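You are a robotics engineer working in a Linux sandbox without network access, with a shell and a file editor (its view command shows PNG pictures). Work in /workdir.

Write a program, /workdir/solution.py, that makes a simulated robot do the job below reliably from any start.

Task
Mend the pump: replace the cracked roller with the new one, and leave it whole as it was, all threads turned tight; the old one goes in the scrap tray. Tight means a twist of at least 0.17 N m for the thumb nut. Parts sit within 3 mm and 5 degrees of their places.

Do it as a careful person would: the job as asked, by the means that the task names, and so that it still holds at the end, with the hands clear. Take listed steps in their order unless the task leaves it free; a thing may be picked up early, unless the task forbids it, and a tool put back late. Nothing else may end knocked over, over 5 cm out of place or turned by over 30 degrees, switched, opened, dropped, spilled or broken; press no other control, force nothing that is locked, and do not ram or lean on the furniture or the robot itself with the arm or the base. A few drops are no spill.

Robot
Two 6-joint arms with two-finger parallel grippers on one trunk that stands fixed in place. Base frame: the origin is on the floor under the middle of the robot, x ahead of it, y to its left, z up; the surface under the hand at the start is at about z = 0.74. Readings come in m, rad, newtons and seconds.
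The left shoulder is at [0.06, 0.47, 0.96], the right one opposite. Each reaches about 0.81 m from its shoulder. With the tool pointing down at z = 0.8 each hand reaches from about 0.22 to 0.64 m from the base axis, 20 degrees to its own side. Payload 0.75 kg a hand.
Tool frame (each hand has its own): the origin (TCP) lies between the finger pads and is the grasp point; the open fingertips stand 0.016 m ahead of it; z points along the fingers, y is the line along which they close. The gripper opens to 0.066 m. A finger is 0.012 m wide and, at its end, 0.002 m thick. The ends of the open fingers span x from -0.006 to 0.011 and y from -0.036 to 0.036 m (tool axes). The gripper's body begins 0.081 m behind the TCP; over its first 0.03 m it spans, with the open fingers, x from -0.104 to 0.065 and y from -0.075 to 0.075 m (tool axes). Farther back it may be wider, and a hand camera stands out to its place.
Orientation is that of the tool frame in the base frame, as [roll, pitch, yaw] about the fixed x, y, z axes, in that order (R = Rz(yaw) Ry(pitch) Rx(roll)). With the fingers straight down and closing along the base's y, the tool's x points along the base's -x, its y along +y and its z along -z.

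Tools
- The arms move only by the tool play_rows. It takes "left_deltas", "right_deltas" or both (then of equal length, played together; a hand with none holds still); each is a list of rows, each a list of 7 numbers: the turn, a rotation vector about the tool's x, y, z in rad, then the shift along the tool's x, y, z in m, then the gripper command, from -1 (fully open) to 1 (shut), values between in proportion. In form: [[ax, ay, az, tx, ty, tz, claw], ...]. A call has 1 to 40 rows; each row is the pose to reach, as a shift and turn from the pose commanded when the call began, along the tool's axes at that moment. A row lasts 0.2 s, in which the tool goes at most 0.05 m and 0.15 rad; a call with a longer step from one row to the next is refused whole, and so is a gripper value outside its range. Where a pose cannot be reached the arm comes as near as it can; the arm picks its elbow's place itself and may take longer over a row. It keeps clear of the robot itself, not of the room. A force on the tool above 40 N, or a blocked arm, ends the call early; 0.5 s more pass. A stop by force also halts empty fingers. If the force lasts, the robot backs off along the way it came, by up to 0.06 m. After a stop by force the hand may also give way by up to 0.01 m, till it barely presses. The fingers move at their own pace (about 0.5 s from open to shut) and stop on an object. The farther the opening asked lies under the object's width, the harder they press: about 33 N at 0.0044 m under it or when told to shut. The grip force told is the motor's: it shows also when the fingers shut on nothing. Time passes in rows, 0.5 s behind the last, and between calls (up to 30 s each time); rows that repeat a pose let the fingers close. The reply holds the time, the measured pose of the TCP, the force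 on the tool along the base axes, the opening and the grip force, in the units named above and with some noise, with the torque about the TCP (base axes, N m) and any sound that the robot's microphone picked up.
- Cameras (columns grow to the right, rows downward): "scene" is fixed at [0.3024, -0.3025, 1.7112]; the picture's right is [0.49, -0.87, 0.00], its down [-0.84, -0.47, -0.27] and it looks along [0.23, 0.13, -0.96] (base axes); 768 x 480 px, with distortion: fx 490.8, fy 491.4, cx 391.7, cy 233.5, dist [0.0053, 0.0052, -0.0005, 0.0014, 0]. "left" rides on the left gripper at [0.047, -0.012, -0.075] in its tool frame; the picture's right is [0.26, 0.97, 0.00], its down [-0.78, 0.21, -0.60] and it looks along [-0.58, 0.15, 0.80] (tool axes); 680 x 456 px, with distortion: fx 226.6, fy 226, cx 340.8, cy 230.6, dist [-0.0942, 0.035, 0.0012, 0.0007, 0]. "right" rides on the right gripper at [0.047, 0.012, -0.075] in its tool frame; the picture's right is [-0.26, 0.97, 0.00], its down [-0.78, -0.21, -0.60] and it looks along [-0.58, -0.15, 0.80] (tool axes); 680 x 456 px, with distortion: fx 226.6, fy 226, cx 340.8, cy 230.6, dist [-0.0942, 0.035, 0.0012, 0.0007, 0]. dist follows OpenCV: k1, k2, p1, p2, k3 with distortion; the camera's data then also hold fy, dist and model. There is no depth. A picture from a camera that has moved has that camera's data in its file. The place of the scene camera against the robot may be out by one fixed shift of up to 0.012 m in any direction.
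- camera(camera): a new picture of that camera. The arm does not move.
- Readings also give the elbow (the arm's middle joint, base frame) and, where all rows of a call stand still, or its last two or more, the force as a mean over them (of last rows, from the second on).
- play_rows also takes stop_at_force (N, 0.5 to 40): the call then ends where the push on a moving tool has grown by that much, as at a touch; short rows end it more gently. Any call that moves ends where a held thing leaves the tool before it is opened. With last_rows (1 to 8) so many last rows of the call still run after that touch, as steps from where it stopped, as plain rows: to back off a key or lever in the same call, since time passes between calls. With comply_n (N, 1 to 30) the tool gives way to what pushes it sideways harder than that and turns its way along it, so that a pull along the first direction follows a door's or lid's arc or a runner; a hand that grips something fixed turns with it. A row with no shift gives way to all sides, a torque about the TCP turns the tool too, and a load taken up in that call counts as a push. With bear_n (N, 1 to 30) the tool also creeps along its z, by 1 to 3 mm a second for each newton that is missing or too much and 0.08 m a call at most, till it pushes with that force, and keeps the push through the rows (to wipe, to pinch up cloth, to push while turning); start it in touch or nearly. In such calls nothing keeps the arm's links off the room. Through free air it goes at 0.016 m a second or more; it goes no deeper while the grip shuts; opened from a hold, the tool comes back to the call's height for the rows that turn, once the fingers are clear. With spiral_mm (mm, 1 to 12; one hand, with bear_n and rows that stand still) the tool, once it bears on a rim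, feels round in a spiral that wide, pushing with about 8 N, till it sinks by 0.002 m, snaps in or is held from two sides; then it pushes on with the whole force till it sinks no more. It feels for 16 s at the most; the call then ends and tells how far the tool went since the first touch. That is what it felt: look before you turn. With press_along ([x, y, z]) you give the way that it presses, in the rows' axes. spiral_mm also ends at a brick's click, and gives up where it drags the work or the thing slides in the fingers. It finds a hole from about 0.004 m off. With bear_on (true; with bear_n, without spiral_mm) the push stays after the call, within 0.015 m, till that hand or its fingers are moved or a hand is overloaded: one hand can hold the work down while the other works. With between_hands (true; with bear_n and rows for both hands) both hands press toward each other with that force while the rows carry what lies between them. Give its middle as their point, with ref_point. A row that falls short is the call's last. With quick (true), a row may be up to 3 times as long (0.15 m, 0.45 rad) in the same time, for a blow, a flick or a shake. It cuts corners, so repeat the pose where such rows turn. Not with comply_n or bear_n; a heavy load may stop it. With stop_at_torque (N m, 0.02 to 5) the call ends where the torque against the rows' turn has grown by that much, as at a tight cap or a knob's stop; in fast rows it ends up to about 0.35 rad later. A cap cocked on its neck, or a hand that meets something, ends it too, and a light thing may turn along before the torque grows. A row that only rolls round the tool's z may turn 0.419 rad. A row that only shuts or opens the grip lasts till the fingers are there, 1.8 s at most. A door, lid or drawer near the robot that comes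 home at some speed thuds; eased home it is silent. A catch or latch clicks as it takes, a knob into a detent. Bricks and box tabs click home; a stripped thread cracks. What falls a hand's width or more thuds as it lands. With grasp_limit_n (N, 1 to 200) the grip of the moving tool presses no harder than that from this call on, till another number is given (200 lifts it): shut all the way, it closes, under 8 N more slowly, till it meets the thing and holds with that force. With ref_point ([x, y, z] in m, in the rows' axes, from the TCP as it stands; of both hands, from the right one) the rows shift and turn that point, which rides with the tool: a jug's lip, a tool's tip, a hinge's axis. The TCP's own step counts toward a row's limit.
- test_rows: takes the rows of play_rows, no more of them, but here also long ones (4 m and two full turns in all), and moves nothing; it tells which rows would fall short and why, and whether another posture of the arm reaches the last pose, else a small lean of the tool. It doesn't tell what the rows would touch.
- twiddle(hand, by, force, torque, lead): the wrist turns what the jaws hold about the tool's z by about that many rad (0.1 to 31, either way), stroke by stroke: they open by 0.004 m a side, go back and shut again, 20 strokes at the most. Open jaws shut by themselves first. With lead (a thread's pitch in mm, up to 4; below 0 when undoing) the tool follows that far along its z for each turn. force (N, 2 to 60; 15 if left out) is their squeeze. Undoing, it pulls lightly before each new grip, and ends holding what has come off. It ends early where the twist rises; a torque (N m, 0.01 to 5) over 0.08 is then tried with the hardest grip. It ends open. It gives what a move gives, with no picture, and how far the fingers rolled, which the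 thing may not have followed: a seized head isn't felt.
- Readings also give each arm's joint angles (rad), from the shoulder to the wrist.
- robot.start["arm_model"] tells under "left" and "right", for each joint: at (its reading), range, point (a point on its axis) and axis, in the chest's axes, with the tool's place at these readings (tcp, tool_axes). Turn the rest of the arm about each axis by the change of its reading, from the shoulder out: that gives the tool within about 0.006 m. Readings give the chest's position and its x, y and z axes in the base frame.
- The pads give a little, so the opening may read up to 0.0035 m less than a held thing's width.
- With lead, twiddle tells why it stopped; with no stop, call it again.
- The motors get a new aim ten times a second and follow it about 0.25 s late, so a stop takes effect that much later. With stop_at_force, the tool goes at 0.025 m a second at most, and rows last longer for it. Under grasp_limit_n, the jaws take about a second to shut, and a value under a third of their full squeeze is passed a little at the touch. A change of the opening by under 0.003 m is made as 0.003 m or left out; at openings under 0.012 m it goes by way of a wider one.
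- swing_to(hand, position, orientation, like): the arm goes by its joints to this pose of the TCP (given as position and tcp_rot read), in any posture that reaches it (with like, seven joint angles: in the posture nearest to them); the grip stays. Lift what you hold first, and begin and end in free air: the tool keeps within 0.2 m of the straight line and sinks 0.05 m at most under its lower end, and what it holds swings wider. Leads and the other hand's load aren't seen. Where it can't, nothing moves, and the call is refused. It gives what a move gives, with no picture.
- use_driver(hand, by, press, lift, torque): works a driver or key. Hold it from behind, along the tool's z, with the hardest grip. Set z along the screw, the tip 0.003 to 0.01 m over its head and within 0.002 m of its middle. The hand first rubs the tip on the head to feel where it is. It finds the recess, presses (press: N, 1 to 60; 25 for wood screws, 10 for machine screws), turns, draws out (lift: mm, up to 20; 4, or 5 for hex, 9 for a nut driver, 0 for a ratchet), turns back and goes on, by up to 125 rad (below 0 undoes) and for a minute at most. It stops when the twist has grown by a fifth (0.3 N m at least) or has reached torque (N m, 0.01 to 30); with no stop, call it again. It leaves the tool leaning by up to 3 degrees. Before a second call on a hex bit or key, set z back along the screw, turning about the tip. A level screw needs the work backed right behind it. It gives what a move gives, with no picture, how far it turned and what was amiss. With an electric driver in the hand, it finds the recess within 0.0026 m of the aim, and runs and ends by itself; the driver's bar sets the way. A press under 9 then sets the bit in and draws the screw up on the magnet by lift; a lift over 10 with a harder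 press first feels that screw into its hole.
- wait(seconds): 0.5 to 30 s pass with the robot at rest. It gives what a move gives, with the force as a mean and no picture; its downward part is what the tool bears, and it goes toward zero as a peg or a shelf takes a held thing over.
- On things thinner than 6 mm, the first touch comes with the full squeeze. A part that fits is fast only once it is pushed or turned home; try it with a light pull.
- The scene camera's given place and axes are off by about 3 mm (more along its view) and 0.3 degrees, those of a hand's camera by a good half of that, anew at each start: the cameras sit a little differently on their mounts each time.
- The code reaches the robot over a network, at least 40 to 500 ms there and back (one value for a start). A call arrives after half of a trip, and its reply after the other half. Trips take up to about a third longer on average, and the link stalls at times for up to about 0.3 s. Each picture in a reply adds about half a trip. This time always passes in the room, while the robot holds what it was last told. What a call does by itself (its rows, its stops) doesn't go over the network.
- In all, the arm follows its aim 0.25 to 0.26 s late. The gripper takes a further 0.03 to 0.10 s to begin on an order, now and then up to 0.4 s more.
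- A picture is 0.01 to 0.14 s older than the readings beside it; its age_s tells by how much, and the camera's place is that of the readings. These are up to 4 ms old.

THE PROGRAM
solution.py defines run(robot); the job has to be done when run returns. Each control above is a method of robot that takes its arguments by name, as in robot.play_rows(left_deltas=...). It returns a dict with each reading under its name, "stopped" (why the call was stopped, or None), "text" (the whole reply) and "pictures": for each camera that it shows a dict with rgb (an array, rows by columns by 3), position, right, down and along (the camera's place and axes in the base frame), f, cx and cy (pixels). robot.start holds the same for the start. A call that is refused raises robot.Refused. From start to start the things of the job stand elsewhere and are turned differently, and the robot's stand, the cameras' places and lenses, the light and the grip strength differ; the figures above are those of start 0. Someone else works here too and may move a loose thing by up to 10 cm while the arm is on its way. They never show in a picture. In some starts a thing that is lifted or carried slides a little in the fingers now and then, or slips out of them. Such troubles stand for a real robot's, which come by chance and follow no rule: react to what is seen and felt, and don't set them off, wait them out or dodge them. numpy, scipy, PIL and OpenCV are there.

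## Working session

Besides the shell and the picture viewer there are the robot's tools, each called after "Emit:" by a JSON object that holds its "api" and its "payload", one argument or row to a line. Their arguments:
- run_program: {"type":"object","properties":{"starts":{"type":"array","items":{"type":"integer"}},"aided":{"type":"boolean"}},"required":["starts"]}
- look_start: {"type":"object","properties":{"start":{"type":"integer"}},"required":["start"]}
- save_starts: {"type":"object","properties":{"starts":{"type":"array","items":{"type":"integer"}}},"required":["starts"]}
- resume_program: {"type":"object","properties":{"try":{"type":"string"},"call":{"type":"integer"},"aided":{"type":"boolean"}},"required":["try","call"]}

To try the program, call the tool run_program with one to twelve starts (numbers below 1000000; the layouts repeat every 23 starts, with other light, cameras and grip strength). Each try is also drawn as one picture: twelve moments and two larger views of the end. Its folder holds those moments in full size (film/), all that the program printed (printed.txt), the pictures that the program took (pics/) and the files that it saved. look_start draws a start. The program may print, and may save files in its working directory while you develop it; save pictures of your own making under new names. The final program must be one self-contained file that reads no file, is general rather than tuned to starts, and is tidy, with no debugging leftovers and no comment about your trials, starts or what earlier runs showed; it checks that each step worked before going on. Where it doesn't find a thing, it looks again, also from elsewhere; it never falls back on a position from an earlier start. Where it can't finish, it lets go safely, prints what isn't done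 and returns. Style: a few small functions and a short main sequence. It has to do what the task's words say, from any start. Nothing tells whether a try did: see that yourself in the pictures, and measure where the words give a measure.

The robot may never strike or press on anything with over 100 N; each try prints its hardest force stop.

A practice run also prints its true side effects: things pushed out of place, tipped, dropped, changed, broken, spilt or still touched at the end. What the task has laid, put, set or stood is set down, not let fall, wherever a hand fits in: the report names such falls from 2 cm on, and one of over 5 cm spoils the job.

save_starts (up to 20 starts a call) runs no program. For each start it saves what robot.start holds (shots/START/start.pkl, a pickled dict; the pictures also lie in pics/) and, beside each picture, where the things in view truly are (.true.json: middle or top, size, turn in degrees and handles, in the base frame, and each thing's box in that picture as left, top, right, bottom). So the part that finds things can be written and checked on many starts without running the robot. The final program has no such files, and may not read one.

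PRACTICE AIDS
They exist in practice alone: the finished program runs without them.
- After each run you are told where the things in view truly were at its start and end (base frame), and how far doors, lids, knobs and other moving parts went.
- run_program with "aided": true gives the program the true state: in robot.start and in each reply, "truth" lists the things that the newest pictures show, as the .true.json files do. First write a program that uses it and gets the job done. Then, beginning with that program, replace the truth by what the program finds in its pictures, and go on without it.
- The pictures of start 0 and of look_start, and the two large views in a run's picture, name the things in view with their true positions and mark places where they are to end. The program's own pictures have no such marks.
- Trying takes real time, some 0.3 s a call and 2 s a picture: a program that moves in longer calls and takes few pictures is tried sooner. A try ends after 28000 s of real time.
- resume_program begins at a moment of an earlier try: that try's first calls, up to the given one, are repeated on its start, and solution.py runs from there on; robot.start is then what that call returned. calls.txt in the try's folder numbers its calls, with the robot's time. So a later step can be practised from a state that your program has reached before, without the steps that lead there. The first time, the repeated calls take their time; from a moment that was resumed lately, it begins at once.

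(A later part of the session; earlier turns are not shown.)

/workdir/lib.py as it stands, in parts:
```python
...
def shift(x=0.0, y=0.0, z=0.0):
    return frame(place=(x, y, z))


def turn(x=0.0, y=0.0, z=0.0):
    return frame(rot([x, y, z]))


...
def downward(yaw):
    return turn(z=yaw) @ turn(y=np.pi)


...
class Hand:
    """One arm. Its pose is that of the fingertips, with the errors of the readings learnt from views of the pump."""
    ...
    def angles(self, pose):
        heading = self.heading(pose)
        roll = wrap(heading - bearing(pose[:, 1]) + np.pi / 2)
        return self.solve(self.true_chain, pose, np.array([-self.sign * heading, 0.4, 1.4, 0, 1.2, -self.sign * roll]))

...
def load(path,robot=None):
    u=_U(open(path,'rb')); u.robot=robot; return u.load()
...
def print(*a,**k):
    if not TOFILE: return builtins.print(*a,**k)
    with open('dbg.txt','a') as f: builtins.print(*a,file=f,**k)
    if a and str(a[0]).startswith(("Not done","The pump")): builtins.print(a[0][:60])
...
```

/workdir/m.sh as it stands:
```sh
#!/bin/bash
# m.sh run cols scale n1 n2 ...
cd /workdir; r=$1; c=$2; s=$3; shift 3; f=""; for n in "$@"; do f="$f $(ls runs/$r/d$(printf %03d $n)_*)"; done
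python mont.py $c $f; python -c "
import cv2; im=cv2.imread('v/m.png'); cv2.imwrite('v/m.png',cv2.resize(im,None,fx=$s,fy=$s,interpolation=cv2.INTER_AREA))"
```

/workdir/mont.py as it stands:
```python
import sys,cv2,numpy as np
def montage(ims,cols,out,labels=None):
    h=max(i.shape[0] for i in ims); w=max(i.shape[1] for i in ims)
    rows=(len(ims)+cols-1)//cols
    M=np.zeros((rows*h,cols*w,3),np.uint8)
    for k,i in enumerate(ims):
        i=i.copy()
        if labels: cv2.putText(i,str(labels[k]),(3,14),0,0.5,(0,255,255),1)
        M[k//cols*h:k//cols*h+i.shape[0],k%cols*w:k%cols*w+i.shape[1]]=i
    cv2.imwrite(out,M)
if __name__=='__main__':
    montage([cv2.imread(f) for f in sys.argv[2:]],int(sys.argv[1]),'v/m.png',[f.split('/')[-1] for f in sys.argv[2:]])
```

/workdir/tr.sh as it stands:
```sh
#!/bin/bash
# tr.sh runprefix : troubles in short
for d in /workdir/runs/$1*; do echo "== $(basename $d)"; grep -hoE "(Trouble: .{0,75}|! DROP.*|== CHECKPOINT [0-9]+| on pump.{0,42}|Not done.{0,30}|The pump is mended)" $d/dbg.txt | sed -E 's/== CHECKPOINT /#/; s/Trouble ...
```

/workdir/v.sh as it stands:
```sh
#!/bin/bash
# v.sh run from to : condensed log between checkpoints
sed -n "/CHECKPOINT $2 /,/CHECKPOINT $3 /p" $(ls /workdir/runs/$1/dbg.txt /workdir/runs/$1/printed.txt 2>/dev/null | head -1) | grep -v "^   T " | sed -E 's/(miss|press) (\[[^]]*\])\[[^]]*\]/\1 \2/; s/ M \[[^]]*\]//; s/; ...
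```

Emit:
{"api": "run_program", "payload": {
  "starts": [320,321,322,323,324,325,326,327],
  "aided": true
}}

```text
start 320: the program ran to its end; ended at 953 s after 416 calls; force stops 5, the hardest at 40 N; side effects: none; picture: runs/041_start320/film.png
truly, at the start (base frame, m): dosing pump housing middle [0.475, -0.077, 0.801], turned -168.0 degrees; pump roller middle [0.494, -0.079, 0.82], turned -168.0 degrees; new roller middle [0.523, 0.142, 0.754], turned -27.0 degrees; roller bridge middle [0.477, -0.083, 0.84], turned -168.0 degrees; pump cover middle [0.477, -0.083, 0.841], turned -168.0 degrees; thumb nut middle [0.536, -0.071, 0.86], turned -168.0 degrees; thumb nut middle [0.417, -0.095, 0.86], turned -168.0 degrees; cracked roller middle [0.46, -0.086, 0.82], turned -168.0 degrees; scrap tray top [0.622, -0.288, 0.744], turned -105.0 degrees; doser spares board middle [0.55, 0.23, 0.75], turned -80.0 degrees
truly, at the end (base frame, m): dosing pump housing middle [0.476, -0.077, 0.801], turned -170.0 degrees; pump roller middle [0.493, -0.08, 0.82], turned -171.0 degrees; new roller middle [0.299, 0.004, 0.754], turned -55.0 degrees; roller bridge middle [0.476, -0.083, 0.84], turned -170.0 degrees; pump cover middle [0.477, -0.085, 0.853], turned -164.0 degrees; thumb nut middle [0.355, -0.27, 0.749], turned -176.0 degrees; thumb nut middle [0.301, -0.209, 0.749], turned -119.0 degrees; cracked roller middle [0.46, -0.086, 0.82], turned -174.0 degrees; scrap tray top [0.622, -0.288, 0.744], turned -105.0 degrees; doser spares board middle [0.55, 0.23, 0.75], turned -80.0 degrees; scrap tray middle [0.622, -0.288, 0.752], turned -105.0 degrees
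Not done: take off the bridge9

start 321: the program ran to its end; ended at 1315 s after 682 calls; force stops 0; side effects: none; picture: runs/041_start321/film.png
truly, at the start (base frame, m): dosing pump housing middle [0.516, -0.102, 0.801], turned -110.0 degrees; pump roller middle [0.528, -0.088, 0.82], turned -110.0 degrees; new roller middle [0.542, 0.209, 0.754], turned 169.0 degrees; roller bridge middle [0.522, -0.104, 0.84], turned -110.0 degrees; pump cover middle [0.522, -0.104, 0.841], turned -110.0 degrees; thumb nut middle [0.543, -0.047, 0.86], turned -110.0 degrees; thumb nut middle [0.501, -0.161, 0.86], turned -110.0 degrees; cracked roller middle [0.516, -0.12, 0.82], turned -110.0 degrees; scrap tray top [0.582, -0.333, 0.744], turned -66.0 degrees; doser spares board middle [0.512, 0.132, 0.75], turned -87.0 degrees; scrap tray middle [0.582, -0.333, 0.752], turned -66.0 degrees
truly, at the end (base frame, m): dosing pump housing middle [0.513, -0.099, 0.801], turned -107.0 degrees; pump roller middle [0.524, -0.085, 0.82], turned -107.0 degrees; new roller middle [0.514, -0.118, 0.82], turned 141.0 degrees; roller bridge middle [0.52, -0.102, 0.84], turned -107.0 degrees; pump cover middle [0.519, -0.1, 0.841], turned -107.0 degrees; thumb nut middle [0.537, -0.043, 0.86], turned -147.0 degrees; thumb nut middle [0.501, -0.159, 0.86], turned -130.0 degrees; cracked roller middle [0.586, -0.333, 0.758], turned -147.0 degrees; scrap tray top [0.582, -0.333, 0.744], turned -66.0 degrees; scrap tray middle [0.582, -0.333, 0.752], turned -66.0 degrees
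The pump is mended.

start 322: the program ran to its end; ended at 1704 s after 697 calls; force stops 0; side effects: none; picture: runs/041_start322/film.png
truly, at the start (base frame, m): dosing pump housing middle [0.529, -0.137, 0.801], turned -117.0 degrees; pump roller middle [0.542, -0.125, 0.82], turned -117.0 degrees; new roller middle [0.587, 0.147, 0.762], turned 110.0 degrees; roller bridge middle [0.534, -0.14, 0.84], turned -117.0 degrees; pump cover middle [0.534, -0.14, 0.841], turned -117.0 degrees; thumb nut middle [0.562, -0.086, 0.86], turned -117.0 degrees; thumb nut middle [0.506, -0.194, 0.86], turned -117.0 degrees; cracked roller middle [0.526, -0.155, 0.82], turned -117.0 degrees; scrap tray top [0.516, -0.374, 0.744], turned -91.0 degrees; doser spares board middle [0.546, 0.141, 0.75], turned -78.0 degrees
truly, at the end (base frame, m): dosing pump housing middle [0.529, -0.139, 0.801], turned -118.0 degrees; pump roller middle [0.542, -0.127, 0.82], turned -118.0 degrees; new roller middle [0.526, -0.158, 0.82], turned 74.0 degrees; roller bridge middle [0.535, -0.142, 0.84], turned -118.0 degrees; pump cover middle [0.533, -0.142, 0.841], turned -117.0 degrees; thumb nut middle [0.562, -0.088, 0.86], turned -128.0 degrees; thumb nut middle [0.506, -0.196, 0.86], turned 37.0 degrees; cracked roller middle [0.519, -0.372, 0.758], turned -159.0 degrees; scrap tray top [0.516, -0.374, 0.744], turned -91.0 degrees; scrap tray middle [0.516, -0.374, 0.752], turned -91.0 degrees
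The pump is mended.

start 323: the program ran to its end; ended at 1570 s after 707 calls; force stops 1, the hardest at 40 N; side effects: none; picture: runs/041_start323/film.png
truly, at the start (base frame, m): dosing pump housing middle [0.429, 0.052, 0.801], turned -135.0 degrees; pump roller middle [0.445, 0.06, 0.82], turned -135.0 degrees; new roller middle [0.603, 0.219, 0.751], turned 87.0 degrees; roller bridge middle [0.433, 0.048, 0.84], turned -135.0 degrees; pump cover middle [0.433, 0.048, 0.841], turned -135.0 degrees; thumb nut middle [0.476, 0.091, 0.86], turned -135.0 degrees; thumb nut middle [0.39, 0.005, 0.86], turned -135.0 degrees; cracked roller middle [0.421, 0.036, 0.82], turned -135.0 degrees; scrap tray top [0.525, -0.238, 0.744], turned -85.0 degrees; doser spares board middle [0.531, 0.244, 0.75], turned -90.0 degrees; scrap tray middle [0.525, -0.238, 0.752], turned -85.0 degrees
truly, at the end (base frame, m): dosing pump housing middle [0.422, 0.05, 0.801], turned -131.0 degrees; pump roller middle [0.437, 0.06, 0.82], turned -139.0 degrees; new roller middle [0.416, 0.033, 0.82], turned -115.0 degrees; roller bridge middle [0.427, 0.046, 0.84], turned 49.0 degrees; pump cover middle [0.427, 0.046, 0.841], turned -131.0 degrees; thumb nut middle [0.466, 0.093, 0.86], turned -170.0 degrees; thumb nut middle [0.364, 0.087, 0.749], turned -92.0 degrees; cracked roller middle [0.527, -0.237, 0.758], turned -115.0 degrees; scrap tray top [0.525, -0.238, 0.744], turned -85.0 degrees; scrap tray middle [0.525, -0.238, 0.752], turned -85.0 degrees; doser spares board middle [0.531, 0.244, 0.75], turned -90.0 degrees
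Not done: screw a thumb nut on tight2

start 324: the program ran to its end; ended at 1901 s after 821 calls; force stops 0; side effects: none; picture: runs/041_start324/film.png
truly, at the start (base frame, m): dosing pump housing middle [0.507, -0.104, 0.801], turned -118.0 degrees; pump roller middle [0.521, -0.091, 0.82], turned -118.0 degrees; new roller middle [0.471, 0.215, 0.751], turned -119.0 degrees; roller bridge middle [0.513, -0.107, 0.84], turned -118.0 degrees; pump cover middle [0.513, -0.107, 0.841], turned -118.0 degrees; thumb nut middle [0.541, -0.053, 0.86], turned -118.0 degrees; thumb nut middle [0.484, -0.16, 0.86], turned -118.0 degrees; cracked roller middle [0.505, -0.122, 0.82], turned -118.0 degrees; scrap tray top [0.51, -0.39, 0.744], turned -107.0 degrees; doser spares board middle [0.536, 0.158, 0.75], turned -95.0 degrees; scrap tray middle [0.51, -0.39, 0.752], turned -107.0 degrees
truly, at the end (base frame, m): dosing pump housing middle [0.499, -0.105, 0.801], turned -115.0 degrees; pump roller middle [0.511, -0.092, 0.82], turned -117.0 degrees; new roller middle [0.497, -0.123, 0.82], turned -121.0 degrees; roller bridge middle [0.504, -0.108, 0.84], turned -115.0 degrees; pump cover middle [0.503, -0.107, 0.841], turned -115.0 degrees; thumb nut middle [0.478, -0.162, 0.86], turned 126.0 degrees; thumb nut middle [0.53, -0.052, 0.86], turned -102.0 degrees; cracked roller middle [0.514, -0.389, 0.758], turned -143.0 degrees; scrap tray top [0.51, -0.39, 0.744], turned -107.0 degrees; scrap tray middle [0.51, -0.39, 0.752], turned -107.0 degrees; doser spares board middle [0.536, 0.158, 0.75], turned -95.0 degrees
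The pump is mended.

start 325: the program ran to its end; ended at 428 s after 183 calls; force stops 1, the hardest at 40 N; side effects: dp nut1 is still touched; picture: runs/041_start325/film.png
truly, at the start (base frame, m): dosing pump housing middle [0.482, 0.067, 0.801], turned -73.0 degrees; pump roller middle [0.482, 0.085, 0.82], turned -73.0 degrees; new roller middle [0.615, 0.249, 0.754], turned -167.0 degrees; roller bridge middle [0.487, 0.069, 0.84], turned -73.0 degrees; pump cover middle [0.487, 0.069, 0.841], turned -73.0 degrees; thumb nut middle [0.469, 0.127, 0.86], turned -73.0 degrees; thumb nut middle [0.506, 0.011, 0.86], turned -73.0 degrees; cracked roller middle [0.493, 0.052, 0.82], turned -73.0 degrees; scrap tray top [0.55, -0.223, 0.744], turned -80.0 degrees; scrap tray middle [0.55, -0.223, 0.752], turned -80.0 degrees
truly, at the end (base frame, m): dosing pump housing middle [0.481, 0.066, 0.801], turned -73.0 degrees; pump roller middle [0.482, 0.085, 0.82], turned -74.0 degrees; new roller middle [0.615, 0.249, 0.754], turned -167.0 degrees; roller bridge middle [0.487, 0.069, 0.84], turned -73.0 degrees; pump cover middle [0.487, 0.068, 0.841], turned -73.0 degrees; thumb nut middle [0.469, 0.127, 0.86], turned -73.0 degrees; thumb nut middle [0.344, 0.262, 0.777], turned -62.0 degrees; cracked roller middle [0.491, 0.052, 0.82], turned -73.0 degrees; scrap tray top [0.55, -0.223, 0.744], turned -80.0 degrees; doser spares board middle [0.587, 0.339, 0.75], turned -97.0 degrees; scrap tray middle [0.55, -0.223, 0.752], turned -80.0 degrees
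Not done: take off the thumb nut12

start 326: the program ran to its end; ended at 1184 s after 460 calls; force stops 0; side effects: none; picture: runs/041_start326/film.png
truly, at the start (base frame, m): dosing pump housing middle [0.455, -0.143, 0.801], turned -126.0 degrees; pump roller middle [0.47, -0.132, 0.82], turned -126.0 degrees; new roller middle [0.636, 0.119, 0.751], turned -94.0 degrees; roller bridge middle [0.46, -0.146, 0.84], turned -126.0 degrees; pump cover middle [0.46, -0.146, 0.841], turned -126.0 degrees; thumb nut middle [0.496, -0.097, 0.86], turned -126.0 degrees; thumb nut middle [0.425, -0.196, 0.86], turned -126.0 degrees; cracked roller middle [0.45, -0.16, 0.82], turned -126.0 degrees; scrap tray top [0.629, -0.381, 0.744], turned -110.0 degrees; doser spares board middle [0.568, 0.155, 0.75], turned -93.0 degrees; scrap tray middle [0.629, -0.381, 0.752], turned -110.0 degrees
truly, at the end (base frame, m): dosing pump housing middle [0.455, -0.143, 0.801], turned -126.0 degrees; pump roller middle [0.47, -0.132, 0.82], turned -126.0 degrees; new roller middle [0.32, -0.003, 0.754], turned 170.0 degrees; roller bridge middle [0.459, -0.146, 0.84], turned -125.0 degrees; pump cover middle [0.721, -0.31, 0.766], turned -25.0 degrees; thumb nut middle [0.281, 0.053, 0.749], turned 138.0 degrees; thumb nut middle [0.379, -0.326, 0.749], turned -145.0 degrees; cracked roller middle [0.45, -0.16, 0.82], turned -126.0 degrees; scrap tray top [0.629, -0.383, 0.744], turned -111.0 degrees; scrap tray middle [0.629, -0.383, 0.752], turned -111.0 degrees
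Not done: take off the cover10

start 327: the program ran to its end; ended at 336 s after 151 calls; force stops 0; side effects: none; picture: runs/041_start327/film.png
truly, at the start (base frame, m): dosing pump housing middle [0.456, -0.063, 0.801], turned -145.0 degrees; pump roller middle [0.474, -0.058, 0.82], turned -145.0 degrees; new roller middle [0.585, 0.178, 0.762], turned 48.0 degrees; roller bridge middle [0.46, -0.068, 0.84], turned -145.0 degrees; pump cover middle [0.46, -0.068, 0.841], turned -145.0 degrees; thumb nut middle [0.51, -0.033, 0.86], turned -145.0 degrees; thumb nut middle [0.41, -0.103, 0.86], turned -145.0 degrees; cracked roller middle [0.445, -0.078, 0.82], turned -145.0 degrees; scrap tray top [0.57, -0.377, 0.744], turned -107.0 degrees; doser spares board middle [0.552, 0.147, 0.75], turned -73.0 degrees; scrap tray middle [0.57, -0.377, 0.752], turned -107.0 degrees
truly, at the end (base frame, m): dosing pump housing middle [0.456, -0.064, 0.801], turned -145.0 degrees; pump roller middle [0.474, -0.059, 0.82], turned -145.0 degrees; new roller middle [0.285, 0.027, 0.754], turned 14.0 degrees; roller bridge middle [0.459, -0.069, 0.84], turned -145.0 degrees; pump cover middle [0.46, -0.069, 0.841], turned -145.0 degrees; thumb nut middle [0.352, -0.256, 0.749], turned -118.0 degrees; thumb nut middle [0.41, -0.103, 0.86], turned -145.0 degrees; cracked roller middle [0.446, -0.078, 0.82], turned -145.0 degrees; scrap tray top [0.57, -0.377, 0.744], turned -107.0 degrees; scrap tray middle [0.57, -0.377, 0.752], turned -107.0 degrees
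Not done: take off the thumb nut12
```

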